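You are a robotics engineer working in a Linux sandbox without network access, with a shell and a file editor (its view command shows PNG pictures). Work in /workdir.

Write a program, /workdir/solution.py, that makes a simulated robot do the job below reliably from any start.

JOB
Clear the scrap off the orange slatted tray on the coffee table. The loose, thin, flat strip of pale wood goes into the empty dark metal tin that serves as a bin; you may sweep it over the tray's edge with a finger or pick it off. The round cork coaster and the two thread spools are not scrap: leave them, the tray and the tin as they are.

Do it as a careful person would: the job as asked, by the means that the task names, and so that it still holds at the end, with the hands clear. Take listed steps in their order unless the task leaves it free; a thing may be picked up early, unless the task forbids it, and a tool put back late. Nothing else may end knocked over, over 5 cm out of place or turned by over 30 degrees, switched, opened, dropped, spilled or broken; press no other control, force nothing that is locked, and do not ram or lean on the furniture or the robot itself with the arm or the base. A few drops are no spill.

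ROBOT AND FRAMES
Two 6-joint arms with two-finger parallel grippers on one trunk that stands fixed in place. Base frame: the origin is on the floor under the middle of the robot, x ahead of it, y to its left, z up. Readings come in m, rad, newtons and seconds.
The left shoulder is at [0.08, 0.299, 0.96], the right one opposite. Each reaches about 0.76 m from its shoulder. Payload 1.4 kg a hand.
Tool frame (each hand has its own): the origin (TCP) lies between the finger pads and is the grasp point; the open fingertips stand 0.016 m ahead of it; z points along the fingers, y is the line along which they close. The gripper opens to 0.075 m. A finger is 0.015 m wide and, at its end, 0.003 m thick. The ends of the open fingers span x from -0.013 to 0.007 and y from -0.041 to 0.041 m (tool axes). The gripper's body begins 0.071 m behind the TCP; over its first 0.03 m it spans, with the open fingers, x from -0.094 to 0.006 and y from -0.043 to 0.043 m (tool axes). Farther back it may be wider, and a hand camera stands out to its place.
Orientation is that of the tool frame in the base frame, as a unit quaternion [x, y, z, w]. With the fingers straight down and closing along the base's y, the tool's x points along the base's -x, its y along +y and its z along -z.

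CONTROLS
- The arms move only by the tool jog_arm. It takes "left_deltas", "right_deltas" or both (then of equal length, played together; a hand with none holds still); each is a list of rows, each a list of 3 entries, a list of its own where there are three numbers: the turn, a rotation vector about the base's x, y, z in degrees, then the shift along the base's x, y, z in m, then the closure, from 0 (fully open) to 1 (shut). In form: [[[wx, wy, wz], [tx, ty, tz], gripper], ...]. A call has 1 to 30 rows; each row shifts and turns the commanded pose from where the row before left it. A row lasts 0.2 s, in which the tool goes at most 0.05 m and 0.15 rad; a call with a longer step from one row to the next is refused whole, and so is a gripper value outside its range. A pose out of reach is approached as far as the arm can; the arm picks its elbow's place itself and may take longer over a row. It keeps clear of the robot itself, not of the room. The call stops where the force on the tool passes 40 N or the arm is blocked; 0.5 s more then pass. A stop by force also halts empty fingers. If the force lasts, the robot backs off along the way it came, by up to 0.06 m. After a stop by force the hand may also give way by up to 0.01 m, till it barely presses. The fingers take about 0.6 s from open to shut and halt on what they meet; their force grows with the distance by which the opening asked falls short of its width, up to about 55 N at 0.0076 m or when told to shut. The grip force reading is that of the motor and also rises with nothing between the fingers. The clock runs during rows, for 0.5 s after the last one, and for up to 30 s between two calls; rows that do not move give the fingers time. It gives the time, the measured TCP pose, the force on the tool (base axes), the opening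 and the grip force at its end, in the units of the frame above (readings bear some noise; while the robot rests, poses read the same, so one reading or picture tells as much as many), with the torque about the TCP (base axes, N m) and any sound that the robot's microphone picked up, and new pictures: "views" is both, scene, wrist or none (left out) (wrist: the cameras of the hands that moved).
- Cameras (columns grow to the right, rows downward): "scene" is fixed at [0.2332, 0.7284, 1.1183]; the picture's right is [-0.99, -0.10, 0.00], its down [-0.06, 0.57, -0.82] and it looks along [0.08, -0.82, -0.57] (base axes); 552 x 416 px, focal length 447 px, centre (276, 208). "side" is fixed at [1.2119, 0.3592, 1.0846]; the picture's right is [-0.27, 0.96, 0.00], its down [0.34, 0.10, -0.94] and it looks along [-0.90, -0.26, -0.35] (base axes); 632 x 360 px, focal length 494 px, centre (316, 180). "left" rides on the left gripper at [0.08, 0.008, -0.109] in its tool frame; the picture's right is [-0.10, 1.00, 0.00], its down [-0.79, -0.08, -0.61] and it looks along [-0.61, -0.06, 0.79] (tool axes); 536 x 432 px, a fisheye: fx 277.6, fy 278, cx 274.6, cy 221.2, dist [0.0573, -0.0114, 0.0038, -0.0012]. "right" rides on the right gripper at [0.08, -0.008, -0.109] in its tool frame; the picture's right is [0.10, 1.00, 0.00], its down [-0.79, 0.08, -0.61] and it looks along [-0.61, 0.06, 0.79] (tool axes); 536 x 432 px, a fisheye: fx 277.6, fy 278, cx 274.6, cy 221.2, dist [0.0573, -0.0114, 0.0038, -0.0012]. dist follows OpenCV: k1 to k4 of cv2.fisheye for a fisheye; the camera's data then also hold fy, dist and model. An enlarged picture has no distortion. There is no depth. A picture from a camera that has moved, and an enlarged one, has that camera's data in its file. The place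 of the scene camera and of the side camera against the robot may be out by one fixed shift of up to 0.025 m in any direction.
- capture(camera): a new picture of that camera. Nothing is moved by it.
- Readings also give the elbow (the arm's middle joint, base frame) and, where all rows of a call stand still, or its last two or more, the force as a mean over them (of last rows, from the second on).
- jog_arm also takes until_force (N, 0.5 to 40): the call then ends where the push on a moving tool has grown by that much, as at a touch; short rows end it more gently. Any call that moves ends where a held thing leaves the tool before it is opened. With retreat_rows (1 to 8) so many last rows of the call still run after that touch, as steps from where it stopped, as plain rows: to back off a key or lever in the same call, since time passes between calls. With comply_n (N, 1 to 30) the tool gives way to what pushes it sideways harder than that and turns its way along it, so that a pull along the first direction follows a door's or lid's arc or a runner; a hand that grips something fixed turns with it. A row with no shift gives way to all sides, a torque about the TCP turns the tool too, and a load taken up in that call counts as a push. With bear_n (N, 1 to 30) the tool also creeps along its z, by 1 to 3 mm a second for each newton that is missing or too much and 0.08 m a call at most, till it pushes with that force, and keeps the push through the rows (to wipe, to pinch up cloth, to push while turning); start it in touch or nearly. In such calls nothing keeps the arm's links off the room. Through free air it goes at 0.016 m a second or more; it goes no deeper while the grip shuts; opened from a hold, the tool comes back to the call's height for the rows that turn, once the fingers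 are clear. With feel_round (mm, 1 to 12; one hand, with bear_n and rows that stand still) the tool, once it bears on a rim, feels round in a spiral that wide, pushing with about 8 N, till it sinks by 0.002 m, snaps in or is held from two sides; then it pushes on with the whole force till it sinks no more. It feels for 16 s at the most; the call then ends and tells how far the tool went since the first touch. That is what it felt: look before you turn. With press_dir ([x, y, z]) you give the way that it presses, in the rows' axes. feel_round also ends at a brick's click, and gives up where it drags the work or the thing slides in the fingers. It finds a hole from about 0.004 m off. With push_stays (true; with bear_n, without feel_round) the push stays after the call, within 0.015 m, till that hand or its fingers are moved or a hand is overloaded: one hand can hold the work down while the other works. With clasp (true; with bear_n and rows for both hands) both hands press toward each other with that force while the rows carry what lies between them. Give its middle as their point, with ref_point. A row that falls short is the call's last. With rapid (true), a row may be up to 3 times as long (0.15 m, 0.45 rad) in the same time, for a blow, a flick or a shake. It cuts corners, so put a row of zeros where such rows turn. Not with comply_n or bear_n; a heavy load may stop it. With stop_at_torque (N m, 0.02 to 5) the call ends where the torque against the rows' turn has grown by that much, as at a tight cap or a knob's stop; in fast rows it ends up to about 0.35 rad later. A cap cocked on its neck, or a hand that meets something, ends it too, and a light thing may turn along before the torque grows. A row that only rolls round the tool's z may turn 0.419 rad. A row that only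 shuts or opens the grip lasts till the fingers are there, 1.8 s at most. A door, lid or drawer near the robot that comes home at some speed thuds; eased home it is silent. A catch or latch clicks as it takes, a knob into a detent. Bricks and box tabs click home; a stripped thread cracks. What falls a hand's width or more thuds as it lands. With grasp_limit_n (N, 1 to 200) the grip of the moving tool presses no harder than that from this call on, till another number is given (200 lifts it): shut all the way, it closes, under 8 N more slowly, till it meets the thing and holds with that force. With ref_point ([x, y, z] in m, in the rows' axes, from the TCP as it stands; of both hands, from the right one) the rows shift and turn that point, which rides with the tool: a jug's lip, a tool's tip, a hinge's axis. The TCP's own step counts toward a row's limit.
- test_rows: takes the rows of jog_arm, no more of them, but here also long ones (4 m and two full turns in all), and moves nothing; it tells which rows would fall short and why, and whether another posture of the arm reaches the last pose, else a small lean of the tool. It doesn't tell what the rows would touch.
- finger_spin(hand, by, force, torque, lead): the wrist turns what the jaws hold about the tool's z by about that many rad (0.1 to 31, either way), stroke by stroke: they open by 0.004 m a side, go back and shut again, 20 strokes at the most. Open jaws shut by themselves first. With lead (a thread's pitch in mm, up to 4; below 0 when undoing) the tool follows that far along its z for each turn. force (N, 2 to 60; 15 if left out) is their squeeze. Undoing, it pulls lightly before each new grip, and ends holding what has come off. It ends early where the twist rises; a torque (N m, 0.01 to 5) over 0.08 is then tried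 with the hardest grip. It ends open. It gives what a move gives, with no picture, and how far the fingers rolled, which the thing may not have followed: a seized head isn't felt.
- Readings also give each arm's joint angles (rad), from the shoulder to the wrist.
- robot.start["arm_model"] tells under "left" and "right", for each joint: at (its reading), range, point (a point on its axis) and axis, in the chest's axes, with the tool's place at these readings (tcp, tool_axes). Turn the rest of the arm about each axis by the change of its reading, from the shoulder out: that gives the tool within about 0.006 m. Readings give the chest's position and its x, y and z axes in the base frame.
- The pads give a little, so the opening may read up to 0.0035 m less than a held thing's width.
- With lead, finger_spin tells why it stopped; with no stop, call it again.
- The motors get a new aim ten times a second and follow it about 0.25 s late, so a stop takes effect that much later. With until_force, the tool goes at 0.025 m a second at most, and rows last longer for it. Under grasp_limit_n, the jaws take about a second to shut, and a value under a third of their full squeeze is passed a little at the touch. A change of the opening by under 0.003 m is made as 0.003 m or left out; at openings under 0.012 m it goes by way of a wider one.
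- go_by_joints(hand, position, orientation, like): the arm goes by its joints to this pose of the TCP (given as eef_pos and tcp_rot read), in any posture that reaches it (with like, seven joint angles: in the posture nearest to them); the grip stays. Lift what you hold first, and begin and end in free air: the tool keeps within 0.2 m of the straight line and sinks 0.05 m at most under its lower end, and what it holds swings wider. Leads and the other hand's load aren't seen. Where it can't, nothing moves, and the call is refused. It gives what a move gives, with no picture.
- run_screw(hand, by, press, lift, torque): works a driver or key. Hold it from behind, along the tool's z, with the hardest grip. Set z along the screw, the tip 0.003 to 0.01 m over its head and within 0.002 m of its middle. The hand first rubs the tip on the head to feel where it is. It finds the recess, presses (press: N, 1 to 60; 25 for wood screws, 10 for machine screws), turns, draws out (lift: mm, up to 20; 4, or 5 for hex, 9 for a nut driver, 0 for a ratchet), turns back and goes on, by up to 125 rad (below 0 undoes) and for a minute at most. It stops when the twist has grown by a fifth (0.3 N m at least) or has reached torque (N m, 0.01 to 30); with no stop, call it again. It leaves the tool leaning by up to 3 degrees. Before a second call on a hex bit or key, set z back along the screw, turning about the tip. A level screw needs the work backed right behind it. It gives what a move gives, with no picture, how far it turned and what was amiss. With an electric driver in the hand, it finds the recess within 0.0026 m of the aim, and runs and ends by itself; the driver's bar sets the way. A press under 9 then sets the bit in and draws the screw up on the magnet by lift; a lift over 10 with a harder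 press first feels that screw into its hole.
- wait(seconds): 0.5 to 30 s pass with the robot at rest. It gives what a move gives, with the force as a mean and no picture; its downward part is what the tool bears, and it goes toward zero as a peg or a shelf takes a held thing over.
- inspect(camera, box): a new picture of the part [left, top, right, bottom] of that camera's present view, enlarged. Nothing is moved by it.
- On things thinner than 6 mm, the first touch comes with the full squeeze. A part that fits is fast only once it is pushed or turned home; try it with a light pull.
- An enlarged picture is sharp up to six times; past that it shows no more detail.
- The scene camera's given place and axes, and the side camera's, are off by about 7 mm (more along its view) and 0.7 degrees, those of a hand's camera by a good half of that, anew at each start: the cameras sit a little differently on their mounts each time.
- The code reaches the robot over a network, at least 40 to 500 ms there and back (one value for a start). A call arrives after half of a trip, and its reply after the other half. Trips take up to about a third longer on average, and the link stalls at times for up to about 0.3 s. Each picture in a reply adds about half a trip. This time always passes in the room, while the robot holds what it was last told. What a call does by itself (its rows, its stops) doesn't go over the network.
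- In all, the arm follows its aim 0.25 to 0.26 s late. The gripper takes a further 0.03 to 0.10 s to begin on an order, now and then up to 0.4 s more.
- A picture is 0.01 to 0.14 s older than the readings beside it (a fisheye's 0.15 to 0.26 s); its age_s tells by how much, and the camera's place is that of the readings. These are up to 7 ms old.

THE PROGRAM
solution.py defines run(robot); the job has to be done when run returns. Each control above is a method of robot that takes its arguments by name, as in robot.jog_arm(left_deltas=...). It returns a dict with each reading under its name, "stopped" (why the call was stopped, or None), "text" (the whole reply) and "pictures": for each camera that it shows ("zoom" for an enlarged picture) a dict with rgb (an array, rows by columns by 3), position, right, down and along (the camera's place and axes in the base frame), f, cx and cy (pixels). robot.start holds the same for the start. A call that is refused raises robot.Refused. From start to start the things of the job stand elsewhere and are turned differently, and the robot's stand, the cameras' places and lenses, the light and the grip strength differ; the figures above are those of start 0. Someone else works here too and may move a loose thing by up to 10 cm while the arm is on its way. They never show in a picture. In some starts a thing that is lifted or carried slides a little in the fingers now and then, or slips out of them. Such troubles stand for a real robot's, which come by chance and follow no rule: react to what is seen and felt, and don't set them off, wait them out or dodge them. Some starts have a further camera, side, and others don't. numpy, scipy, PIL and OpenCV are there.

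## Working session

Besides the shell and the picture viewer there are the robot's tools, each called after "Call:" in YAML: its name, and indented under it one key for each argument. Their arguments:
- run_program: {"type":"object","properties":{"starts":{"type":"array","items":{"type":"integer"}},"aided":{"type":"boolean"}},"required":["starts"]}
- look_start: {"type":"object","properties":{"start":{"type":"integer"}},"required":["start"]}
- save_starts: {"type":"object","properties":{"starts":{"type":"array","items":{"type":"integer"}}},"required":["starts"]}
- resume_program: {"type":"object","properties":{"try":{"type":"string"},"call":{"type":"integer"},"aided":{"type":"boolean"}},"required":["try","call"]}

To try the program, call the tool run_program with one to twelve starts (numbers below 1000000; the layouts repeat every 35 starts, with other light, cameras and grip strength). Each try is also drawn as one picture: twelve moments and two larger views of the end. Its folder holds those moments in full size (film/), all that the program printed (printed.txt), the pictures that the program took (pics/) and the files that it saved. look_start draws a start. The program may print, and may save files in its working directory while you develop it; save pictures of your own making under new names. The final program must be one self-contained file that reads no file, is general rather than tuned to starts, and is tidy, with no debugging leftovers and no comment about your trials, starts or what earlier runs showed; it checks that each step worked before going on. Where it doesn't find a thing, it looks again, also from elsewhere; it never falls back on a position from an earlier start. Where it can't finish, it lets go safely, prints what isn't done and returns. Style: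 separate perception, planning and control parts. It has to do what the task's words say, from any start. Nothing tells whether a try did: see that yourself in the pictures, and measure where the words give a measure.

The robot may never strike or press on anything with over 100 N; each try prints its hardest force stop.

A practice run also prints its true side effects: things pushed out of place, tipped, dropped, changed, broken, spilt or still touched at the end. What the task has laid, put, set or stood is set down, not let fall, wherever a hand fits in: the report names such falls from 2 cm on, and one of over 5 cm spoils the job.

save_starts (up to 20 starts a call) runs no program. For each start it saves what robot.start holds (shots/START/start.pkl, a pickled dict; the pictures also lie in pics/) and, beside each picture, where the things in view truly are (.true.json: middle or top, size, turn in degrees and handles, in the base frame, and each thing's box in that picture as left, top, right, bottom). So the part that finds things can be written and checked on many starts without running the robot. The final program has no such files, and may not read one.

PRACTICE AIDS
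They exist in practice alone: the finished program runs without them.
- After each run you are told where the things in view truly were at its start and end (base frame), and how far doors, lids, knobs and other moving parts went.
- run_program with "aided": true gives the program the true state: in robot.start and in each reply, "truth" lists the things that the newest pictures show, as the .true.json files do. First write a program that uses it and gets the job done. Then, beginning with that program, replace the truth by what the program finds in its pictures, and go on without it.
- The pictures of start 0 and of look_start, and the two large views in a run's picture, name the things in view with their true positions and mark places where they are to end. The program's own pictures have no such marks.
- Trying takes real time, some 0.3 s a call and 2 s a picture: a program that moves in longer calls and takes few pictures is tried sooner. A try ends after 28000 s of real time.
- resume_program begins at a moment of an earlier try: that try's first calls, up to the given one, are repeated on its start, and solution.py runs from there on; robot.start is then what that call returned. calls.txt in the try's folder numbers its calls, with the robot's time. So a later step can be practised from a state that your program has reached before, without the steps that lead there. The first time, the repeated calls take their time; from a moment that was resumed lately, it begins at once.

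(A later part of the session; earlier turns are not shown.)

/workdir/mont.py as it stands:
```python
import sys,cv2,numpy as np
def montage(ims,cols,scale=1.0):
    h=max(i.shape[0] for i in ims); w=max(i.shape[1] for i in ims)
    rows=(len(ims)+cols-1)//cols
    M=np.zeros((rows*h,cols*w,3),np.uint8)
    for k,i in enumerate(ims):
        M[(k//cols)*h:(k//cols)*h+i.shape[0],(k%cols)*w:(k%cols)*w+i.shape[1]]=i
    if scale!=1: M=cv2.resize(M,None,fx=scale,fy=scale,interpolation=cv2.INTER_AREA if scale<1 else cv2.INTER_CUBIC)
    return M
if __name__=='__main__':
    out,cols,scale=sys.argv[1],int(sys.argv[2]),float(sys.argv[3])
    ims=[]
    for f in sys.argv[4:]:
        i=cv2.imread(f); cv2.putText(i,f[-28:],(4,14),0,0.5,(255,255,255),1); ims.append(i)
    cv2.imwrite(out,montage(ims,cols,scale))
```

```bash
cd /workdir && cat mk.sh && cat src/a_head.py && cat src/b_perc.py
```

```text
#!/bin/bash
cd /workdir; cat src/[a-d]*.py > final.py
if [ "$1" = dev ]; then cat final.py devwrap.py $2 > solution.py; else cp final.py solution.py; fi
python -c "import ast;ast.parse(open('solution.py').read())"; wc -l final.py
"""Takes the wooden strip off the slatted tray and lays it into the tin, with the left hand.

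Perception fits the outlines of strip, tin and tray in the pictures of the hand's camera.
Planning chooses hand poses and routes that are in reach and clear of the things around.
Control moves in stages, and looks or feels after each of them.

A pose is [x, y, z, yaw, pitch, roll] of the point between the fingertips (m, degrees). At zero
angles the fingers point down and the camera is on the robot's side of them.
"""
import itertools
from dataclasses import dataclass

import cv2
import numpy as np
from scipy.optimize import least_squares
from scipy.spatial.transform import Rotation

# ------------------------------------------------------------------------------------------ shapes

UP = np.array([0.0, 0.0, 1.0])

STRIP_SIZE, STRIP_THICKNESS = np.array([0.110, 0.018]), 0.003
TIN_RIM, TIN_FLOOR = np.array([0.250, 0.130]), np.array([0.205, 0.090])
TIN_LIP, TIN_CORNER, TIN_DEPTH, TIN_HEIGHT = 0.009, 0.016, 0.066, 0.070
TRAY_LENGTH, TRAY_HEIGHT = 0.360, 0.194
# Half of the tray's arch: distance from its middle, height against its top.
TRAY_ARCH = np.array([[0.0, 0.0], [0.045, 0.0], [0.075, -0.006], [0.100, -0.020],
                      [0.120, -0.046], [0.134, -0.085], [0.135, -TRAY_HEIGHT]])
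SPOOL_TOP = 0.055

FULL_OPENING = 0.075
TIP = np.array([0.0, 0.0, 0.016])
# Sections through a finger, from its tip: tool z, back x, front x, thickness.
FINGER = np.array([[0.016, -0.0068, 0.005, 0.0027], [-0.0113, -0.0269, 0.006, 0.0072],
                   [-0.046, -0.070, 0.006, 0.0219], [-0.064, -0.094, 0.006, 0.024]])
SHOULDER_BEAM = np.array([[-0.09, -0.44, 0.79], [0.16, 0.44, 0.855]])
COLUMN_RADIUS = 0.085


class Setback(Exception):
    """A step has failed; the job goes on from a fresh look."""


class GiveUp(Exception):
    """The job can't be carried on."""


def unit(v):
    return v / np.maximum(np.linalg.norm(v, axis=-1, keepdims=True), 1e-12)


def dot(a, b):
    return (a * b).sum(-1)


def wrap(angle, period=360.0):
    return (angle + period / 2) % period - period / 2


def turn(vector):
    """Rotation matrix of a rotation vector in degrees."""
    return Rotation.from_rotvec(vector, degrees=True).as_matrix()


def box_corners(low, high):
    return np.array(list(itertools.product(*zip(low, high))))


def finger_corners(opening, side):
    """Corners of one finger in the tool frame, section by section."""
    return np.array([[[x, side * (opening / 2 + y), z] for x in (back, front) for y in (0, thick)]
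                     for z, back, front, thick in FINGER])


def palm_corners(opening):
    half_width = max(0.045, opening / 2 + 0.03)
    return box_corners([-0.1, -half_width, -0.09], [0.006, half_width, -0.062])


@dataclass
class Thing:
    """Where a thing is: the middle of its top, and its axes (x lengthwise, z up)."""
    centre: np.ndarray
    axes: np.ndarray

    @classmethod
    def level(cls, centre, yaw):
        return cls(np.asarray(centre, float), turn([0, 0, yaw]))

    @property
    def yaw(self):
        return np.degrees(np.arctan2(self.axes[1, 0], self.axes[0, 0]))

    def world(self, points):
        return points @ self.axes.T + self.centre

    def local(self, points):
        return (points - self.centre) @ self.axes

    def facing(self, yaw):
        """The same thing, counted from whichever end puts its x nearer to yaw."""
        if abs(wrap(self.yaw - yaw)) <= 90:
            return self
        return Thing(self.centre, self.axes * [-1, -1, 1])


@dataclass
class Scene:
    tin: Thing = None
    tray: Thing = None

    @property
    def table_height(self):
        return self.tin.centre[2] - TIN_HEIGHT

    def in_tin(self, thing):
        place = self.tin.local(thing.centre)
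        return np.all(np.abs(place[:2]) < TIN_RIM / 2 - TIN_LIP) and place[2] < -0.01

    def on_tray(self, thing):
        return thing.centre[2] > self.table_height + TRAY_HEIGHT / 2


# -------------------------------------------------------------------------------------- perception

class View:
    """A picture of the hand's fisheye camera, with the hand as it stood.

    mount corrects the camera's seat on the hand: a shift and a turn, both in tool axes.
    """

    def __init__(self, picture, tcp, tool, opening, mount):
        self.picture, self.tcp, self.tool = picture, tcp, tool
        self.opening, self.mount = opening, mount
        self.rgb = picture['rgb'].astype(np.float32)
        seat = np.stack([picture['right'], picture['down'], picture['along']], 1)
        self.position = picture['position'] + tool @ mount[:3]
        self.axes = tool @ turn(mount[3:]) @ tool.T @ seat
        self.framed = self._shrunk(self.rgb.max(2) >= 4)
        self.clear = self.framed & self._shrunk(self._beside_hand())

    def remounted(self, mount):
        return View(self.picture, self.tcp, self.tool, self.opening, mount)

    def project(self, points):
        lens = self.picture
        ray = (points - self.position) @ self.axes
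        angle = np.arctan2(np.hypot(ray[..., 0], ray[..., 1]), ray[..., 2])
        square = np.minimum(angle, 1.5) ** 2
        radius = angle * (1 + square * np.polyval(lens['dist'][::-1], square))
        offset = unit(ray[..., :2]) * radius[..., None] * [lens['f'], lens['fy']]
        return offset + [lens['cx'] - 0.5, lens['cy'] - 0.5]

    def on_hand(self, points):
        return self.tcp + points @ self.tool.T

    def at(self, image, points):
        """An image's values where the points appear."""
        return sample(image, self.project(points))

    def sees(self, points):
        """Which points are in the picture and hidden by no part of the robot."""
        ray = points - self.position
        ray[np.abs(ray) < 1e-9] = 1e-9
        a = (SHOULDER_BEAM[0] - 0.01 - self.position) / ray
        b = (SHOULDER_BEAM[1] + 0.01 - self.position) / ray
        enter, leave = np.minimum(a, b).max(-1), np.maximum(a, b).min(-1)
        return (self.at(self.clear, points) > 0) & ~((enter < leave) & (leave > 0) & (enter < 1))

    def _beside_hand(self):
        clear = np.ones(self.rgb.shape[:2], np.uint8)
        parts = [palm_corners(self.opening)]
        for side in (-1, 1):
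            sections = finger_corners(self.opening, side)
            parts += [np.vstack(pair) for pair in zip(sections, sections[1:])]
        for corners in parts:
            dense = np.linspace(corners[:, None], corners[None], 5).reshape(-1, 3)
            outline = self.project(self.on_hand(dense)).astype(np.int32)
            cv2.fillConvexPoly(clear, cv2.convexHull(outline), 0)
        return clear

    @staticmethod
    def _shrunk(mask):
        return cv2.erode(mask.astype(np.uint8), np.ones((7, 7), np.uint8), borderValue=0)


def sample(image, pixels):
    grid = pixels.astype(np.float32).reshape(-1, pixels.shape[-2], 2)
    values = cv2.remap(image, grid, None, cv2.INTER_LINEAR, borderMode=cv2.BORDER_CONSTANT)
    return values.reshape(pixels.shape[:-1] + image.shape[2:])


def plan_grid(centre, radius, cell):
    steps = np.arange(-int(radius / cell), int(radius / cell) + 1) * cell
    x, y = np.meshgrid(steps, steps)
    return np.stack([x, y, 0 * x], -1) + centre


def pale_wood(rgb):
    return np.log(rgb[..., 1] + 1.5 * rgb[..., 2] + 80)


def metal_grey(rgb):
    return np.clip((rgb[..., 2] + 4) / (rgb[..., 0] + 4), 0.5, 0.92)


def finger_grey(rgb):
    return -np.minimum(rgb[..., 0] - rgb[..., 2], 80)


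def orange(rgb):
    """1 on the tray, the gaps between its slats included, and 0 elsewhere."""
    red, green, blue = np.moveaxis(rgb + 2, -1, 0)
    mask = (red > 45) & (blue < 0.3 * green + 0.06 * red) & (np.abs(green / red - 0.6) < 0.12)
    mask = cv2.morphologyEx(mask.astype(np.uint8), cv2.MORPH_OPEN, np.ones((3, 3), np.uint8))
    return cv2.morphologyEx(mask, cv2.MORPH_CLOSE, np.ones((11, 11), np.uint8)).astype(np.float32)


class Outline:
    """Points on straight edges, across which a colour feature falls by contrast or more.

    Each edge is (start, end, number of points); the higher value is to its left in a picture.
    """

    def __init__(self, edges, feature, contrast):
        self.feature, self.contrast = feature, contrast
        self.edge = np.repeat(np.arange(len(edges)), [n for _, _, n in edges])
        start, end = (np.array([e[k] for e in edges], float)[self.edge] for k in (0, 1))
        share = np.concatenate([(np.arange(n) + 0.5) / n for _, _, n in edges])
        self.points = start + share[:, None] * (end - start)
        self.directions = unit(end - start)


def rectangle_edges(size, corner, side_points, end_points):
    x, y = size / 2
    return [((x - corner, y, 0), (corner - x, y, 0), side_points),
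            ((-x, y - corner, 0), (-x, corner - y, 0), end_points),
            ((corner - x, -y, 0), (x - corner, -y, 0), side_points),
            ((x, corner - y, 0), (x, y - corner, 0), end_points)]


def tray_edges():
    """The arch at both ends, and between them the foot of the wall on the +y side."""
    arch = np.vstack([TRAY_ARCH[1] * [-1, 1], TRAY_ARCH[1:]])
    end = np.c_[np.full(len(arch), TRAY_LENGTH / 2), arch]
    chain = np.vstack([end, end[::-1] * [-1, 1, 1]])
    counts = [8, 3, 3, 3, 4, 8]
    return list(zip(chain, chain[1:], counts + [24] + counts[::-1]))


def finger_edges(opening):
    edges = []
    for side in (-1, 1):
        sections = finger_corners(opening, side)
        chain = np.vstack([sections[2::-1, 3], sections[0, 2], sections[:2, 0]])[::side]
        edges += zip(chain, chain[1:], [14, 14, 4, 4, 14][::side])
    return edges


STRIP = Outline(rectangle_edges(STRIP_SIZE, 0.001, 22, 8), pale_wood, 0.05)
TIN = Outline(rectangle_edges(TIN_RIM, TIN_CORNER, 36, 24), metal_grey, 0.06)
TRAY = Outline(tray_edges(), orange, 0.3)


def nearest_edges(view, feature, points, directions, reach, usable):
    """For each outline point: the best edge within reach pixels, its normal and its contrast."""
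    pixels = view.project(points)
    normal = unit(view.project(points + 1e-3 * directions) - pixels) @ [[0, 1], [-1, 0]]
    steps = np.arange(-reach, reach + 0.1, 0.25)
    line = pixels[:, None] + steps[:, None] * normal[:, None]
    gap = 1.25 * normal[:, None]
    drop = (sample(feature, line - gap) - sample(feature, line + gap)) * sample(usable, line)
    best = np.argmax(drop * (1 - 0.5 * (steps / reach) ** 2), axis=1)
    near = np.abs(steps - steps[best][:, None]) <= 1.5
    peak = np.where(near, drop, 0).max(1)
    weight = near * (np.maximum(drop - 0.6 * peak[:, None], 0) + 1e-9)
    return pixels + normal * (dot(weight, steps) / weight.sum(1))[:, None], normal, peak


def fit_outline(view, outline, placed, spread, reaches, usable):
    """Finds the parameters for which placed(parameters), a Thing, puts an outline on edges.

    spread is how far from zero each parameter is expected; reaches are search widths in pixels.
    Returns the parameters, and which of the outline's points lie on an edge.
    """
    feature = cv2.GaussianBlur(outline.feature(view.rgb), (0, 0), 0.5)
    scaled = np.zeros(len(spread))
    for reach in reaches:
        thing = placed(scaled * spread)
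        edge, normal, peak = nearest_edges(view, feature, thing.world(outline.points),
                                           outline.directions @ thing.axes.T, reach, usable)
        found = peak > outline.contrast

        def misses(s):
            return dot(view.project(placed(s * spread).world(outline.points)) - edge, normal)

        def residuals(s):
            miss = misses(s)[found] / max(0.3, reach / 8)
            return np.r_[np.sign(miss) * np.sqrt(np.log1p(miss ** 2) * 20 / len(found)), s]

        scaled = least_squares(residuals, scaled, max_nfev=25).x
    return scaled * spread, found & (np.abs(misses(scaled)) < 1.2)


def fit_mount(view):
    """The camera's true seat on the hand, from the fingers; and how well both of them fit."""
    camera = view.tool.T @ (view.position - view.tcp)

    def placed(change):
        back = turn(view.mount[3:]) @ turn(view.mount[3:] + change[3:]).T
        return Thing(view.on_hand(camera - back @ (camera + change[:3])), view.tool @ back)

    fingers = Outline(finger_edges(view.opening), finger_grey, 12)
    spread = np.array([0.006, 0.006, 0.006, 0.5, 0.5, 0.5])
    change, on_edge = fit_outline(view, fingers, placed, spread, (20, 12, 6, 3, 2), view.framed)
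    return view.mount + change, min(half.mean() for half in np.split(on_edge, 2))


@dataclass
class Match:
    """A fitted thing. Per edge: the share of it that is seen, and of that the share that fits."""
    thing: Thing
    seen: np.ndarray
    fitting: np.ndarray

    @property
    def score(self):
        return np.mean(self.seen * (2 * self.fitting - 1))


def refine(view, outline, guess, spread, reaches):
    """Fits a thing's pose; spread is the guess's likely error along its axes, then about them."""
    def placed(p):
        return Thing(guess.world(p[:3]), guess.axes @ turn(p[3:]))

    parameters, on_edge = fit_outline(view, outline, placed, np.array(spread), reaches, view.clear)
    thing = placed(parameters)
    seen = view.sees(thing.world(outline.points))
    total, seen, fitting = (np.bincount(outline.edge, w) for w in (None, seen, seen & on_edge))
    return Match(thing, seen / total, (fitting + 0.5) / (seen + 0.5))


def propose(view, outline, centre, heights, radius, cell, count):
    """The likeliest places of a flat outline that lies level near centre, at one of the heights."""
    feature = outline.feature(view.rgb)
    yaws = np.arange(0, 180, 4.5)
    half = int(np.linalg.norm(outline.points, axis=1).max() / cell) + 2
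    kernels = np.zeros((len(yaws), 2, 2 * half + 1, 2 * half + 1), np.float32)
    for kernel, yaw in zip(kernels, yaws):
        flat_axes = turn([0, 0, yaw])[:2].T
        column, row = (np.rint(outline.points @ flat_axes / cell).astype(int) + half).T
        for plane, inward in zip(kernel, (np.cross(UP, outline.directions) @ flat_axes).T):
            np.add.at(plane, (row, column), inward)
    found = []
    for height in heights:
        grid = plan_grid([centre[0], centre[1], height], radius + half * cell, cell)
        slope_y, slope_x = np.gradient(cv2.GaussianBlur(view.at(feature, grid), (0, 0), 0.8))
        scale = view.sees(grid) / (np.hypot(slope_x, slope_y) + outline.contrast / 2)
        slopes = [cv2.GaussianBlur(s * scale, (0, 0), 0.6) for s in (slope_x, slope_y)]
        scores = np.array([sum(cv2.filter2D(s, -1, k) for s, k in zip(slopes, kernel))
                           for kernel in kernels])[:, half:-half, half:-half]
        best = scores.max(0)
        peaks = np.argwhere(best == cv2.dilate(best, np.ones((9, 9), np.uint8)))
        for row, column in peaks[np.argsort(-best[tuple(peaks.T)])[:count]]:
            place = Thing.level(grid[row + half, column + half], yaws[scores[:, row, column].argmax()])
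            found.append((best[row, column], place))
    return [place for _, place in sorted(found, key=lambda item: -item[0])[:count]]


def inner_colour(view, outline, thing):
    """Green and blue of a thing's inside, as shares of its red."""
    points = thing.world(np.vstack([outline.points * [0.8, share, 0] for share in (0.3, 0.6)]))
    seen = view.sees(points)
    colour = np.median(view.at(view.rgb, points)[seen], axis=0) + 1 if seen.any() else np.ones(3)
    return colour[1:] / colour[0]


def best_match(matches, last):
    """The best match's thing, or None. The first one is favoured where it continues the last."""
    if not matches:
        return None
    favoured = last is not None and np.linalg.norm(matches[0].thing.centre - last.centre) < 0.02
    scores = [m.score + 0.05 * (favoured and m is matches[0]) for m in matches]
    thing = matches[int(np.argmax(scores))].thing
    return thing if last is None else thing.facing(last.yaw)


def find_tin(view, last=None):
    """The tin's rim: anywhere before the robot, or near where it was last."""
    if last is None:
        guesses = propose(view, TIN, [0.4, 0.15], np.arange(0.42, 0.68, 0.03), 0.35, 0.004, 5)
    else:
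        heights = last.centre[2] + np.array([-0.012, 0, 0.012])
        guesses = [last] + propose(view, TIN, last.centre, heights, 0.14, 0.004, 3)
    spread = [0.012, 0.012, 0.012, 2.5, 2.5, 3]
    matches = [refine(view, TIN, guess, spread, (12, 6, 3, 2)) for guess in guesses]
    least_seen = 0.85 if last is None else 0.4
    tin = best_match([m for m in matches if m.seen.mean() > least_seen
                      and np.average(m.fitting, weights=m.seen) > 0.65
                      and inner_colour(view, TIN, m.thing)[1] > 0.6], last)
    return tin and Thing.level(tin.centre, tin.yaw)


def find_tray(view, top, last=None):
    """The tray, with its top at about that height, as seen from beside its wall."""
    guess = last
    if last is None:
        grid = plan_grid([0.4, -0.1, top - 0.03], 0.45, 0.01)
        covered = grid[(view.at(orange(view.rgb), grid) > 0.5) & view.sees(grid)]
        if len(covered) < 150:
            return None
        toward_camera = unit((view.position - covered.mean(0)) * [1, 1, 0])
        guess = Thing.level([*(covered.mean(0) - 0.07 * toward_camera)[:2], top], 0)
    spread = [0.05, 0.05, 0.005, 0.5, 0.5, 10] if last is None else [0.02, 0.02, 0.003, 0.5, 0.5, 2]
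    match = refine(view, TRAY, guess, spread, (50, 30, 15, 8))
    if np.sum(match.seen * match.fitting) < 1.5:
        return None
    return Thing.level(match.thing.centre, match.thing.yaw)


def pick_strip(view, guesses, last=None):
    matches = []
    for guess in guesses:
        match = refine(view, STRIP, guess, [0.01, 0.01, 0.015, 3, 4, 4], (10, 6, 3, 2))
        green, blue = inner_colour(view, STRIP, match.thing)
        whole = match.seen.mean() > 0.6 and match.fitting[::2].min() > 0.6
        if whole and match.score > 0.35 and 0.66 < green < 0.95 and 0.24 < blue < 0.7:
            matches.append(match)
    return best_match(matches, last)


def follow_strip(view, last):
    """The strip, at or near where it was last."""
    heights = last.centre[2] + np.array([-0.012, 0, 0.012])
    guesses = propose(view, STRIP, last.centre, heights, 0.13, 0.002, 4)
    return pick_strip(view, [Thing.level(last.centre, last.yaw)] + guesses, last)


def find_strip(view, scene):
    """The strip, wherever it lies: on the tray, in the tin or on the table."""
    slack = np.array([-0.015, 0.005, 0.025])
    between = (scene.tray.centre + scene.tin.centre) / 2
    for centre, height, radius in [(scene.tray.centre, scene.tray.centre[2], 0.2),
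                                   (scene.tin.centre, scene.table_height, 0.1),
                                   (between, scene.table_height, 0.35)]:
        strip = pick_strip(view, propose(view, STRIP, centre, height + slack, radius, 0.002, 6))
        if strip:
            return strip
    return None


def tray_beside(view, strip, alongs):
    """For grips at these places along the strip: the share of bare tray under the fingertips."""
    patch = np.array([[x, side * y, -STRIP_THICKNESS] for x in np.linspace(-0.012, 0.012, 7)
                      for y in np.linspace(0.014, 0.027, 5) for side in (-1, 1)])
    points = strip.world(patch + np.outer(alongs, [1, 0, 0])[:, None])
    return np.where(view.sees(points), view.at(orange(view.rgb), points), 0.9).mean(1)
```

```bash
cd /workdir && cat src/c_plan.py
```

```text
# ---------------------------------------------------------------------------------------- planning

GRIP_OPENING = 0.038
HOVER = 0.085
RIM_GAP = 0.035


def hand_axes(poses):
    angles = poses[..., 3:].reshape(-1, 3) * [1, -1, 1]
    upright = Rotation.from_euler('ZYX', angles, degrees=True).as_matrix()
    return upright.reshape(poses.shape[:-1] + (3, 3)) * [-1, 1, -1]


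def pose_of(tcp, tool):
    yaw, pitch, roll = Rotation.from_matrix(tool * [-1, 1, -1]).as_euler('ZYX', degrees=True)
    return np.r_[tcp + tool @ TIP, wrist_yaw(yaw), -pitch, roll]


def wrist_yaw(yaw):
    """The yaw, counted so that its jump lies outside the wrist's range."""
    return wrap(yaw + 35) - 35


def raised(poses, height):
    return poses + np.multiply.outer(height, [0, 0, 1, 0, 0, 0])


def spheres(points, radius):
    points = np.reshape(points, (-1, 3))
    return np.c_[points, np.full(len(points), radius)]


def finger_spheres(opening):
    """The outer corners of both fingers, in the tool frame."""
    sections = np.array([finger_corners(opening, side)[:, [1, 3]] for side in (-1, 1)])
    return spheres(np.linspace(sections[:, :-1], sections[:, 1:], 3, endpoint=False), 0)


def body_spheres(opening):
    """The palm, the gripper's motor and the camera, in the tool frame."""
    palm = palm_corners(opening)[::2] * [1, 1, 0] + [0, 0, -0.062]
    return np.vstack([spheres(np.linspace(palm[:2], palm[2:], 7), 0),
                      spheres([[-0.044, 0, z] for z in (-0.11, -0.14, -0.166)], 0.032),
                      spheres([[x, 0.008, -0.122] for x in (0.01, 0.03, 0.05, 0.07)], 0.01),
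                      spheres([0.085, 0.008, -0.118], 0.019)])


def strip_spheres(held):
    """The edges of a strip that is given as a Thing in the tool frame."""
    return spheres(held.world(STRIP.points[::4]), 0)


class Kinematics:
    """The left arm: a turret, three links in an upright plane and a two-axis wrist."""

    def __init__(self, start):
        model, chest = start['arm_model']['left'], np.array(start['chest position'])
        point, axis = np.array(model['point']) + chest, np.array(model['axis'])
        radial = np.cross(axis[1], UP)
        wrist = point[5] + axis[5] * dot(point[6] - point[5], axis[5])
        links = np.diff([point[1], point[3], point[4], wrist], axis=0)
        slopes = np.arctan2(links @ radial, links[:, 2])
        self.limits = np.array(model['range'])[[0, 1, 3, 4, 5, 6]]
        self.foot, self.turret_sign = point[0] * [1, 1, 0], axis[0, 2]
        self.shoulder = np.array([dot(point[1] - point[0], radial), point[1, 2]])
        self.lengths = np.linalg.norm(links, axis=1)
        self.zeros = wrap(np.diff(slopes, prepend=0) - np.array(model['at'])[[1, 3, 4]], 2 * np.pi)
        self.wrist = np.array(model['tool_axes']) @ (wrist - chest - model['tcp'])

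    def solve(self, tcp, tool):
        """How much reach is to spare (m; below 0: out of reach), and spheres on the forearm."""
        upper, fore, last = self.lengths
        x, z = tool[..., 0], tool[..., 2]
        wrist = tcp + tool @ self.wrist
        radial = unit((wrist - self.foot) * [1, 1, 0])
        across = np.cross(UP, radial)
        link = unit(z - across * dot(z, across)[..., None])
        outward = np.cross(across, link) * -1
        joint = wrist - last * link
        out, up = dot(joint - self.foot, radial) - self.shoulder[0], joint[..., 2] - self.shoulder[1]
        span = np.hypot(out, up)
        bend = np.arccos(np.clip((span ** 2 - upper ** 2 - fore ** 2) / (2 * upper * fore), -1, 1))
        slope = np.arctan2(out, up) - np.arctan2(fore * np.sin(bend), upper + fore * np.cos(bend))
        dip = np.arctan2(dot(link, radial), link[..., 2]) - slope - bend
        angles = np.stack([self.turret_sign * np.arctan2(radial[..., 1], radial[..., 0]),
                           slope - self.zeros[0], bend - self.zeros[1],
                           wrap(dip - self.zeros[2], 2 * np.pi),
                           np.pi / 2 + np.arcsin(dot(z, across)),
                           np.arctan2(dot(np.cross(outward, x), z), -dot(outward, x))], -1)
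        margin = np.minimum(angles - self.limits[:, 0], self.limits[:, 1] - angles).min(-1)
        elbow = (self.foot + radial * (self.shoulder[0] + upper * np.sin(slope))[..., None]
                 + UP * (self.shoulder[1] + upper * np.cos(slope))[..., None])
        centres = [wrist + 0.06 * outward, wrist]
        centres += [joint + share * (elbow - joint) for share in (0, 0.2, 0.4, 0.6)]
        return np.minimum(upper + fore - span, 0.2 * margin), np.stack(centres, -2)


def box_distance(points, low, high):
    beyond = np.maximum(low - points, points - high)
    return np.linalg.norm(np.maximum(beyond, 0), axis=-1) + np.minimum(beyond.max(-1), 0)


def trunk_distance(points):
    column = np.hypot(points[..., 0], points[..., 1]) - COLUMN_RADIUS
    return np.minimum(column, box_distance(points, *SHOULDER_BEAM))


def tin_distance(tin, points):
    """Distance from the tin's walls."""
    place = tin.local(points)
    flat, above = np.abs(place[..., :2]), place[..., 2]
    depth = np.clip(-above / TIN_DEPTH, 0, 1)[..., None]
    inside = (TIN_RIM / 2 - TIN_LIP) * (1 - depth) + TIN_FLOOR / 2 * depth
    aside = np.maximum((inside - flat).min(-1), (flat - TIN_RIM / 2).max(-1))
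    return (np.hypot(np.maximum(aside, 0), np.maximum(above, 0))
            + np.minimum(np.maximum(aside, above), 0))


def tray_distance(tray, points):
    place = np.abs(tray.local(points)[..., :2])
    section = np.stack([place[..., 1], points[..., 2] - tray.centre[2]], -1)
    normals = unit(np.diff(TRAY_ARCH, axis=0)) @ [[0, 1], [-1, 0]]
    arch = (section @ normals.T - dot(TRAY_ARCH[1:], normals)).max(-1)
    return np.maximum(arch, place[..., 0] - TRAY_LENGTH / 2)


def spool_distance(tray, points):
    """Distance from the space over the tray's flat top in which spools may stand."""
    half = np.array([TRAY_LENGTH / 2, TRAY_ARCH[1, 0], SPOOL_TOP])
    return box_distance(tray.local(points), -half, half)


def shortfall(value, wanted, scale):
    return (np.maximum(wanted - value, 0) / scale) ** 2


def minimise(cost, middle, spread, count=400, rounds=6):
    """Random search that narrows round its best samples; cost takes rows of parameters."""
    random = np.random.default_rng(0)
    best = middle = np.array(middle, float)
    for _ in range(rounds):
        samples = np.vstack([best, middle + spread * random.normal(size=(count, len(middle)))])
        costs = cost(samples)
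        elite = samples[np.argsort(costs)[:count // 16]]
        best, middle, spread = elite[0], elite.mean(0), 1.3 * elite.std(0)
    return best, costs.min()


@dataclass
class Stance:
    """A hand pose that is fixed to a thing: the fingertips' place in its frame, and the angles."""
    place: np.ndarray
    angles: np.ndarray

    def pose(self, thing):
        yaw = wrist_yaw(thing.yaw + self.angles[..., :1])
        return np.concatenate([thing.world(self.place), yaw, self.angles[..., 1:]], -1)


class Planner:
    def __init__(self, start, scene):
        self.arm, self.scene = Kinematics(start), scene

    def assess(self, poses, opening, held=None, landing=False):
        """For each pose: the reach to spare, and the clearance from all that is known.

        When landing, the fingers and what they hold may meet the tray's top and the table.
        """
        tool = hand_axes(poses)
        tcp = poses[..., :3] - tool @ TIP
        spare, forearm = self.arm.solve(tcp, tool)
        body = body_spheres(opening)
        hand = np.vstack([body, finger_spheres(opening)] + ([strip_spheres(held)] if held else []))
        points = tcp[..., None, :] + hand[:, :3] @ np.swapaxes(tool, -1, -2)
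        points = np.concatenate([forearm, points], -2)
        radii = np.r_[np.full(forearm.shape[-2], 0.035), hand[:, 3]]
        may_touch = landing & (np.arange(len(radii)) >= forearm.shape[-2] + len(body))
        distance = trunk_distance(points)
        tin, tray = self.scene.tin, self.scene.tray
        if tin:
            table = np.where(may_touch, 1, points[..., 2] - self.scene.table_height)
            distance = np.minimum.reduce([distance, table, tin_distance(tin, points)])
        if tray:
            on_top = may_touch & (points[..., 2] > tray.centre[2] - 0.04)
            spools = np.where(may_touch, 1, spool_distance(tray, points))
            distance = np.minimum.reduce([distance, spools,
                                          np.where(on_top, 1, tray_distance(tray, points))])
        return spare, (distance - radii).min(-1)

    def _best_stance(self, thing, stance_of, preference, middle, spread, rises, held=None):
        """The cheapest stance, facing either way, from which the hand can rise freely."""
        def judged(stance):
            poses = raised(stance.pose(thing), rises[:, None])
            spare, clearance = self.assess(poses, GRIP_OPENING, held, landing=True)
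            return spare.min(0), clearance.min(0)

        options = []
        for sign in (1, -1):
            def cost(p):
                stance = stance_of(p, sign)
                spare, clearance = judged(stance)
                return (shortfall(spare, 0.035, 0.007) + shortfall(clearance, 0.02, 0.004)
                        + preference(p, stance))

            best, lowest = minimise(cost, middle, np.array(spread))
            spare, clearance = judged(stance_of(best[None], sign))
            if spare[0] > 0.004 and clearance[0] > 0.002:
                options.append((lowest, stance_of(best, sign)))
        return min(options, key=lambda option: option[0])[1] if options else None

    def grip(self, strip, alongs, free):
        """A stance across the strip's width; free tells how bare the ground is beside alongs."""
        def stance_of(p, sign):
            along, pitch = np.clip(p[..., 0], alongs[0], alongs[-1]), np.clip(p[..., 1], 0, 45)
            zero = np.zeros_like(along)
            return Stance(np.stack([-sign * along, zero, zero], -1),
                          np.stack([zero + 90 * (1 - sign), pitch, zero], -1))

        def preference(p, stance):
            blocked = 1 - np.interp(stance.place[:, 0], alongs, free)
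            return ((p[:, 0] - 0.034) / 0.02) ** 2 + (p[:, 1] / 12) ** 2 + 60 * blocked

        return self._best_stance(strip, stance_of, preference, [0.02, 15], [0.025, 15],
                                 np.array([0, 0.03, 0.06, HOVER]))

    def placing(self, held):
        """A stance with the fingertips on the tin's floor and the held strip inside."""
        def stance_of(p, sign):
            floor = np.full(p.shape[:-1], -TIN_DEPTH)
            return Stance(np.stack([sign * p[..., 0], sign * p[..., 1], floor], -1),
                          p[..., 2:] + [90 * (1 - sign), 0, 0])

        def preference(p, stance):
            poses = stance.pose(self.scene.tin)
            slant = (hand_axes(poses) @ held.axes[:, 0])[:, 2]
            usual = (p - [-0.045, 0, 0, 0, 0]) / [0.02, 0.015, 15, 40, 15]
            return dot(usual, usual) + (slant / 0.2) ** 2 + ((poses[:, 3] + 45) / 100) ** 2

        return self._best_stance(self.scene.tin, stance_of, preference, [-0.04, 0, 0, 10, 0],
                                 [0.02, 0.01, 12, 12, 10], np.linspace(0, TIN_DEPTH + RIM_GAP, 6), held)

    def over_rim(self, pose, held):
        """The pose, raised till the fingers and the strip are safely above the tin's rim."""
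        droop = ((strip_spheres(held)[:, :3] - TIP) @ hand_axes(pose).T)[:, 2].min()
        return raised(pose, TIN_DEPTH + RIM_GAP - min(droop, 0))

    def route(self, start, goal, opening, held=None):
        """Two poses to pass on the way to goal, and goal; or None if there is no safe way."""
        direct = np.linspace(start, goal, 4)[1:3].ravel()
        spare_at_ends, room_at_ends = self.assess(np.array([start, goal]), opening, held)

        def judged(p):
            ends = np.broadcast_to([[start], [goal]], (2, len(p), 6))
            corners = np.array([ends[0], p[:, :6], p[:, 6:], ends[1]])
            poses = np.linspace(corners[:-1], corners[1:], 7, endpoint=False)
            legs = np.linalg.norm(np.diff(corners, axis=0) * [1, 1, 1, 2e-3, 2e-3, 2e-3], axis=-1)
            return *self.assess(poses, opening, held), legs

        def cost(p):
            spare, clearance, legs = judged(p)
            risk = shortfall(spare, 0.025, 0.005) + shortfall(clearance, 0.045, 0.01)
            return (legs * (1 + risk.mean(0)) + legs ** 2).sum(0) + 0.05 * risk.max((0, 1))

        best, _ = minimise(cost, direct, np.tile([0.05, 0.05, 0.04, 15, 6, 3], 2), 128, 8)
        spare, clearance, _ = judged(best[None])
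        if (spare.min() < min(0.002, spare_at_ends.min() - 0.002)
                or clearance.min() < min(0.008, room_at_ends.min() - 0.002)):
            return None
        return [best[:6], best[6:], goal]
```

```bash
cd /workdir && cat src/d_ctrl.py && cat devwrap.py && cat dev.py && cat lv.py
```

```text
# ----------------------------------------------------------------------------------------- control

PARKING_PLACE = np.array([0.30, -0.42, 0.94])
VANTAGES = np.array([[0.38, 0.18, 0.90, -90, 0, 0], [0.42, 0.06, 0.86, -90, 8, 0],
                     [0.33, 0.02, 0.86, -90, 5, 0], [0.42, 0.30, 0.90, -90, 0, 0],
                     [0.34, 0.12, 0.90, -135, 0, 0], [0.42, 0.16, 0.80, -45, 0, 0]])
GRIP_FORCE = 20
ATTEMPTS = 6


class Hand:
    """The left hand: moves it, and keeps its latest readings."""

    def __init__(self, robot):
        self.robot, self.reply = robot, robot.start
        self.closure, self.holding = 0.0, False
        self.mount, self.mount_quality = np.zeros(6), 0.0

    @property
    def tcp(self):
        return np.array(self.reply['left_eef_pos'])

    @property
    def tool(self):
        return Rotation.from_quat(self.reply['left_tcp_rot']).as_matrix()

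    @property
    def pose(self):
        return pose_of(self.tcp, self.tool)

    @property
    def opening(self):
        return self.reply['left_grip_width']

    def grips_strip(self):
        return abs(self.opening - STRIP_SIZE[1]) < 0.005

    def follow(self, poses, stride=0.025):
        """Moves through the poses in straight lines, and comes to rest."""
        path = [self.pose]
        for pose in poses:
            change = pose - path[-1]
            steps = max(np.linalg.norm(change[:3]) / stride, np.abs(change[3:]).sum() / 5, 1)
            path += list(np.linspace(path[-1], pose, int(np.ceil(steps)) + 1)[1:])
        tools = Rotation.from_matrix(hand_axes(np.array(path)))
        turns = (tools[1:] * tools[:-1].inv()).as_rotvec(degrees=True)
        shifts = np.diff(np.array(path)[:, :3] - tools.apply(TIP), axis=0)
        rows = list(zip(turns, shifts)) + [(np.zeros(3), np.zeros(3))] * 2
        for first in range(0, len(rows), 30):
            self._jog(rows[first:first + 30])

    def settle(self, pose, tolerance=0.006, stride=0.015):
        """Goes to a pose nearby, and makes up for what the soft joints leave undone."""
        for _ in range(3):
            error = pose - self.pose
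            if np.linalg.norm(error[:3]) < tolerance and np.abs(error[3:]).max() < 2.5:
                break
            self.follow([pose], stride)
        if np.linalg.norm(pose[:3] - self.pose[:3]) > 0.025:
            raise Setback('the hand did not get to where it was sent')

    def touch_down(self, height, slack):
        """Sinks in short steps to a light touch, which is expected within slack of that height."""
        step, levels = 0.003, [self.pose[2]]
        while levels[-1] > height - slack:
            self._jog([(np.zeros(3), -step * UP)])
            levels.append(self.pose[2])
            if len(levels) > 2 and levels[-3] - levels[-1] < 0.4 * step and levels[-1] < height + slack:
                return
            if len(levels) > 5 and levels[-6] - levels[-1] < step:
                raise Setback('the fingers met something on their way down')

    def set_opening(self, opening):
        self.closure, self.holding = 1 - opening / FULL_OPENING, False
        self._jog([(np.zeros(3), np.zeros(3))] * 3)

    def close(self):
        self.closure = 1.0
        self._jog([(np.zeros(3), np.zeros(3))] * 4, grasp_limit_n=GRIP_FORCE)
        self.holding = self.grips_strip()

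    def look(self, calibrate=False):
        picture = self.robot.capture(camera='left')['pictures']['left']
        view = View(picture, self.tcp, self.tool, self.opening, self.mount)
        if calibrate:
            mount, quality = fit_mount(view.remounted(np.zeros(6)))
            if quality > max(0.3, self.mount_quality):
                self.mount, self.mount_quality = mount, quality
                return view.remounted(mount)
        return view

    def _jog(self, rows, **options):
        deltas = [[spin.tolist(), shift.tolist(), self.closure] for spin, shift in rows]
        self.reply = self.robot.jog_arm(left_deltas=deltas, views='none', **options)
        if self.holding and not self.grips_strip():
            self.holding = False
            raise Setback('the strip slipped out of the fingers')
        if self.reply['stopped']:
            raise Setback(self.reply['stopped'])


class Job:
    def __init__(self, robot):
        self.robot, self.hand, self.scene = robot, Hand(robot), Scene()
        self.planner = Planner(robot.start, self.scene)
        self.held = None

    def carry_out(self):
        self.park_right_hand()
        for _ in range(ATTEMPTS):
            try:
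                if not self.hand.holding:
                    strip = self.survey()
                    if self.scene.in_tin(strip):
                        return
                    self.pick_up(strip)
                self.lay_in_tin()
            except Setback as setback:
                print('Trying again:', setback)
            self.back_off()
        if self.hand.holding or not self.scene.in_tin(self.survey()):
            raise GiveUp('the strip could not be brought into the tin')

    def park_right_hand(self):
        way = PARKING_PLACE - self.robot.start['right_eef_pos']
        steps = int(np.linalg.norm(way) / 0.03) + 1
        rows = [[[0, 0, 0], (way / steps).tolist(), 0]] * steps
        self.hand.reply = self.robot.jog_arm(right_deltas=rows, views='none')
        if np.linalg.norm(PARKING_PLACE - self.hand.reply['right_eef_pos']) > 0.08:
            raise GiveUp('the right hand could not be moved out of the way')

    def travel(self, goal):
        held = self.held if self.hand.holding else None
        route = self.planner.route(self.hand.pose, goal, self.hand.opening, held)
        if route is None:
            raise Setback('no safe way was found')
        self.hand.follow(route, 0.02 if held else 0.03)
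        self.hand.settle(goal, 0.01)

    def overviews(self):
        """Views from one vantage after the other, with the scene brought up to date."""
        for vantage in VANTAGES:
            self.travel(vantage)
            view = self.hand.look()
            tin = find_tin(view) or (self.scene.tin and find_tin(view, self.scene.tin))
            if not tin:
                continue
            self.scene.tin = tin
            if not self.scene.tray:
                self.scene.tray = find_tray(view, self.scene.table_height + TRAY_HEIGHT)
            if self.scene.tray:
                yield view
        raise GiveUp('the tin, the tray or the strip is nowhere to be seen')

    def survey(self):
        """Finds the tin, the tray and the strip; returns the strip."""
        for view in self.overviews():
            strip = find_strip(view, self.scene)
            if strip:
                return strip

    def choose_grip(self, strip, view=None):
        alongs = np.linspace(-0.04, 0.04, 17)
        free = np.ones(len(alongs))
        if view and self.scene.on_tray(strip):
            free = tray_beside(view, strip, alongs)
        stance = self.planner.grip(strip, alongs, free)
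        if stance is None:
            raise GiveUp('the strip lies where the hand cannot take it')
        return stance

    def see_strip(self, last):
        view = self.hand.look(calibrate=self.scene.on_tray(last))
        strip = follow_strip(view, last)
        if strip is None:
            raise Setback('the strip is no longer where it was seen')
        return strip, view

    def pick_up(self, strip):
        hand = self.hand
        hand.set_opening(GRIP_OPENING)
        self.travel(raised(self.choose_grip(strip).pose(strip), HOVER))
        strip, view = self.see_strip(strip)
        stance = self.choose_grip(strip, view)
        if np.linalg.norm(stance.pose(strip)[:2] - hand.pose[:2]) > 0.03:
            self.travel(raised(stance.pose(strip), HOVER))
        hand.settle(raised(stance.pose(strip), HOVER))
        strip = self.line_up(strip, stance)
        hand.touch_down(stance.pose(strip)[2] - STRIP_THICKNESS, 0.01)
        self.held = Thing(hand.tool.T @ (strip.centre - hand.tcp) * [1, 0, 1], hand.tool.T @ strip.axes)
        hand.close()
        if not hand.holding:
            raise Setback('the fingers missed the strip')
        hand.follow([raised(hand.pose, 0.03)], 0.006)
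        hand.settle(raised(stance.pose(strip), HOVER), 0.01)

    def line_up(self, strip, stance):
        """Brings the open fingers astride the strip and just above it; returns the strip."""
        for height in (0.05, 0.025, 0.015, 0.015, 0.015, 0.015):
            self.hand.follow([raised(stance.pose(strip), height)], 0.012)
            last, (strip, _) = strip, self.see_strip(strip)
            if np.linalg.norm(strip.centre - last.centre) > 0.02 or abs(wrap(strip.yaw - last.yaw)) > 10:
                raise Setback('the strip has been moved')
            along, across, _ = np.abs(strip.local(self.hand.pose[:3]) - stance.place)
            if height < 0.02 and along < 0.004 and across < 0.002:
                break
        if along > 0.01 or across > 0.005:
            raise Setback('the fingers did not come to rest over the strip')
        return strip

    def see_tin(self):
        """Looks at the tin from close by; returns how far it is from where it was thought to be."""
        view, last = self.hand.look(), self.scene.tin
        tin = find_tin(view, last)
        if tin is None:
            self.back_off()
            next(self.overviews())
            return np.inf
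        self.scene.tin = tin
        self.scene.tray = find_tray(view, self.scene.tray.centre[2], self.scene.tray) or self.scene.tray
        ends = np.array([[-0.1, 0, 0], [0.1, 0, 0]])
        return np.linalg.norm(tin.world(ends) - last.world(ends), axis=1).max()

    def lay_in_tin(self):
        hand = self.hand
        stance = self.hover_over_tin()
        while hand.pose[2] > stance.pose(self.scene.tin)[2] + 0.025:
            goal = stance.pose(self.scene.tin)
            height = max(hand.pose[2] - goal[2] - 0.022, 0.015)
            level = hand.pose[2]
            hand.follow([raised(goal, height)], 0.008)
            if level - hand.pose[2] < 0.003:
                raise Setback('the hand met something on its way into the tin')
            if self.see_tin() > 0.015:
                raise Setback('the tin has been moved')
        hand.touch_down(stance.pose(self.scene.tin)[2], 0.012)
        hand.set_opening(GRIP_OPENING)

    def hover_over_tin(self):
        """Brings the strip over the tin's opening; returns the stance for laying it down."""
        for _ in range(5):
            stance = self.planner.placing(self.held)
            if stance is None:
                raise GiveUp('the tin stands where the hand cannot reach into it')
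            self.travel(self.planner.over_rim(stance.pose(self.scene.tin), self.held))
            if self.see_tin() < 0.012:
                self.hand.settle(self.planner.over_rim(stance.pose(self.scene.tin), self.held))
                return stance
        raise Setback('the tin could not be made out from above')

    def back_off(self):
        """Rises straight up till the fingers are clear of the things below them."""
        hand, scene = self.hand, self.scene
        if not hand.holding:
            hand.set_opening(GRIP_OPENING)
        if scene.tin and scene.tray:
            over_tray = hand.pose[2] > scene.tray.centre[2] - 0.03 and abs(scene.tray.local(hand.pose[:3])[1]) < 0.11
            safe = scene.tray.centre[2] + HOVER if over_tray else scene.tin.centre[2] + RIM_GAP + 0.01
            if hand.pose[2] < safe:
                hand.settle(raised(hand.pose, safe - hand.pose[2]), 0.01)
        if not hand.holding:
            hand.set_opening(FULL_OPENING)


def run(robot):
    job = Job(robot)
    try:
        job.carry_out()
    except (GiveUp, Setback, robot.Refused) as reason:
        print('Not done: the strip is not known to lie in the tin;', reason)
    else:
        print('Done: the strip lies in the tin.')


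import pickle as _pk, time as _tm, traceback as _tb
_LOG=[]; _run=run
def _spy(owner,name,keep=lambda a,r:r):
    f=getattr(owner,name) if not isinstance(owner,dict) else owner[name]
    def g(*a,**k):
        t=_tm.process_time(); r=f(*a,**k); _LOG.append((name,_plain(keep(a,r)),_tm.process_time()-t)); return r
    if isinstance(owner,dict): owner[name]=g
    else: setattr(owner,name,g)
def _plain(r):
    if isinstance(r,(Thing,Stance)): return dict(vars(r))
    if isinstance(r,(list,tuple)): return [_plain(x) for x in r]
    return r
for _n in('find_tin','find_tray','find_strip','follow_strip','fit_mount'): _spy(globals(),_n)
for _n in('grip','placing','route'): _spy(Planner,_n)
class _R:
    def __init__(s,r): s._r=r; s.start=r.start; s.Refused=r.Refused
    def __getattr__(s,n):
        def g(**k):
            r=getattr(s._r,n)(**k); _LOG.append((n,(k,r),0)); return r
        return g
def run(robot):
    _LOG.append(('start',robot.start,0))
    try: _run(_R(robot))
    finally: _pk.dump(_LOG,open('log.pkl','wb'))
import pickle,glob,json
exec(''.join(open(f).read() for f in sorted(glob.glob('/workdir/src/[a-d]*.py'))))
from mont import montage
np.set_printoptions(precision=4,suppress=True,linewidth=200)
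def mkview(l,pic=None,mount=np.zeros(6),h='left'):
    return View(pic or l['pictures'][h],np.array(l[h+'_eef_pos']),Rotation.from_quat(l[h+'_tcp_rot']).as_matrix(),l[h+'_grip_width'],mount)
def bgr(v,g=0.7): return (255*(v.rgb[...,::-1]/255.)**g).astype(np.uint8).copy()
def dots(im,px,ok=None):
    for k,p in enumerate(px):
        if np.abs(p).max()<5000: cv2.circle(im,(int(p[0]*16),int(p[1]*16)),14,(255,255,0) if ok is None or ok[k] else (0,0,255),-1,cv2.LINE_AA,4)

def tru(l,name):
    T=[t for t in l.get('truth',[]) if t['name']==name]
    return T[0] if T else None
from dev import *
import sys
np.set_printoptions(precision=3)
def load(d): return pickle.load(open(f'/workdir/runs/{d}/log.pkl','rb'))
def walk(d):
    "yields (index,name,data,view)"
    last=None; mount=np.zeros(6); q=0; v=None
    for i,(n,x,t) in enumerate(load(d)):
        if n=='start': last=x
        if n=='jog_arm': last=x[1]
        if n=='capture': v=mkview(last,x[1]['pictures']['left'],mount); v.truth=x[1].get('truth',[])
        if n=='fit_mount' and x[1]>max(.3,q):
            mount,q=x; tr=v.truth; v=v.remounted(mount); v.truth=tr
        yield i,n,x,v
def fm(p): return '[%.3f %.3f %.3f | %.0f %.0f %.0f]'%tuple(p)
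if __name__=='__main__':
    d=sys.argv[1]; a,b=(int(sys.argv[2]),int(sys.argv[3])) if len(sys.argv)>2 else (0,999)
    ims=[]
    for i,n,x,v in walk(d):
        if not a<=i<b: continue
        if n=='jog_arm':
            k,r=x; rows=k.get('left_deltas',[[[0]*3,[0]*3,0]])
            print(i,'jog',len(rows),(np.sum([w[1] for w in rows],0)*1e3).round(1),'->',fm(pose_of(np.array(r['left_eef_pos']),Rotation.from_quat(r['left_tcp_rot']).as_matrix())),'w',r['left_grip_width'],'F',r.get('left_mean force',r['left_wrist_force']),r['stopped'] or '')
        elif n=='capture': ims.append(bgr(v)); cv2.putText(ims[-1],str(i),(230,420),0,1,(255,255,255),2)
        elif n in('find_tin','find_tray','find_strip','follow_strip'):
            if x is None: print(i,'   ',n,None); continue
            th=Thing(**x); print(i,'   ',n,th.centre,round(th.yaw,1))
            O={'find_tin':TIN,'find_tray':TRAY}.get(n,STRIP); P=th.world(O.points)
            if ims: dots(ims[-1],v.project(P)[v.sees(P)])
        elif n=='fit_mount': print(i,'    mount',(x[0]*[1e3,1e3,1e3,1,1,1]).round(1),round(x[1],2))
        elif n in('grip','placing'): print(i,'   ',n,x)
        elif n=='route': print(i,'    route',x and ' '.join(fm(p) for p in x))
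    if ims: cv2.imwrite('v/a.png',montage(ims[:20],5 if len(ims)>12 else 4,0.72 if len(ims)>12 else .9))
```

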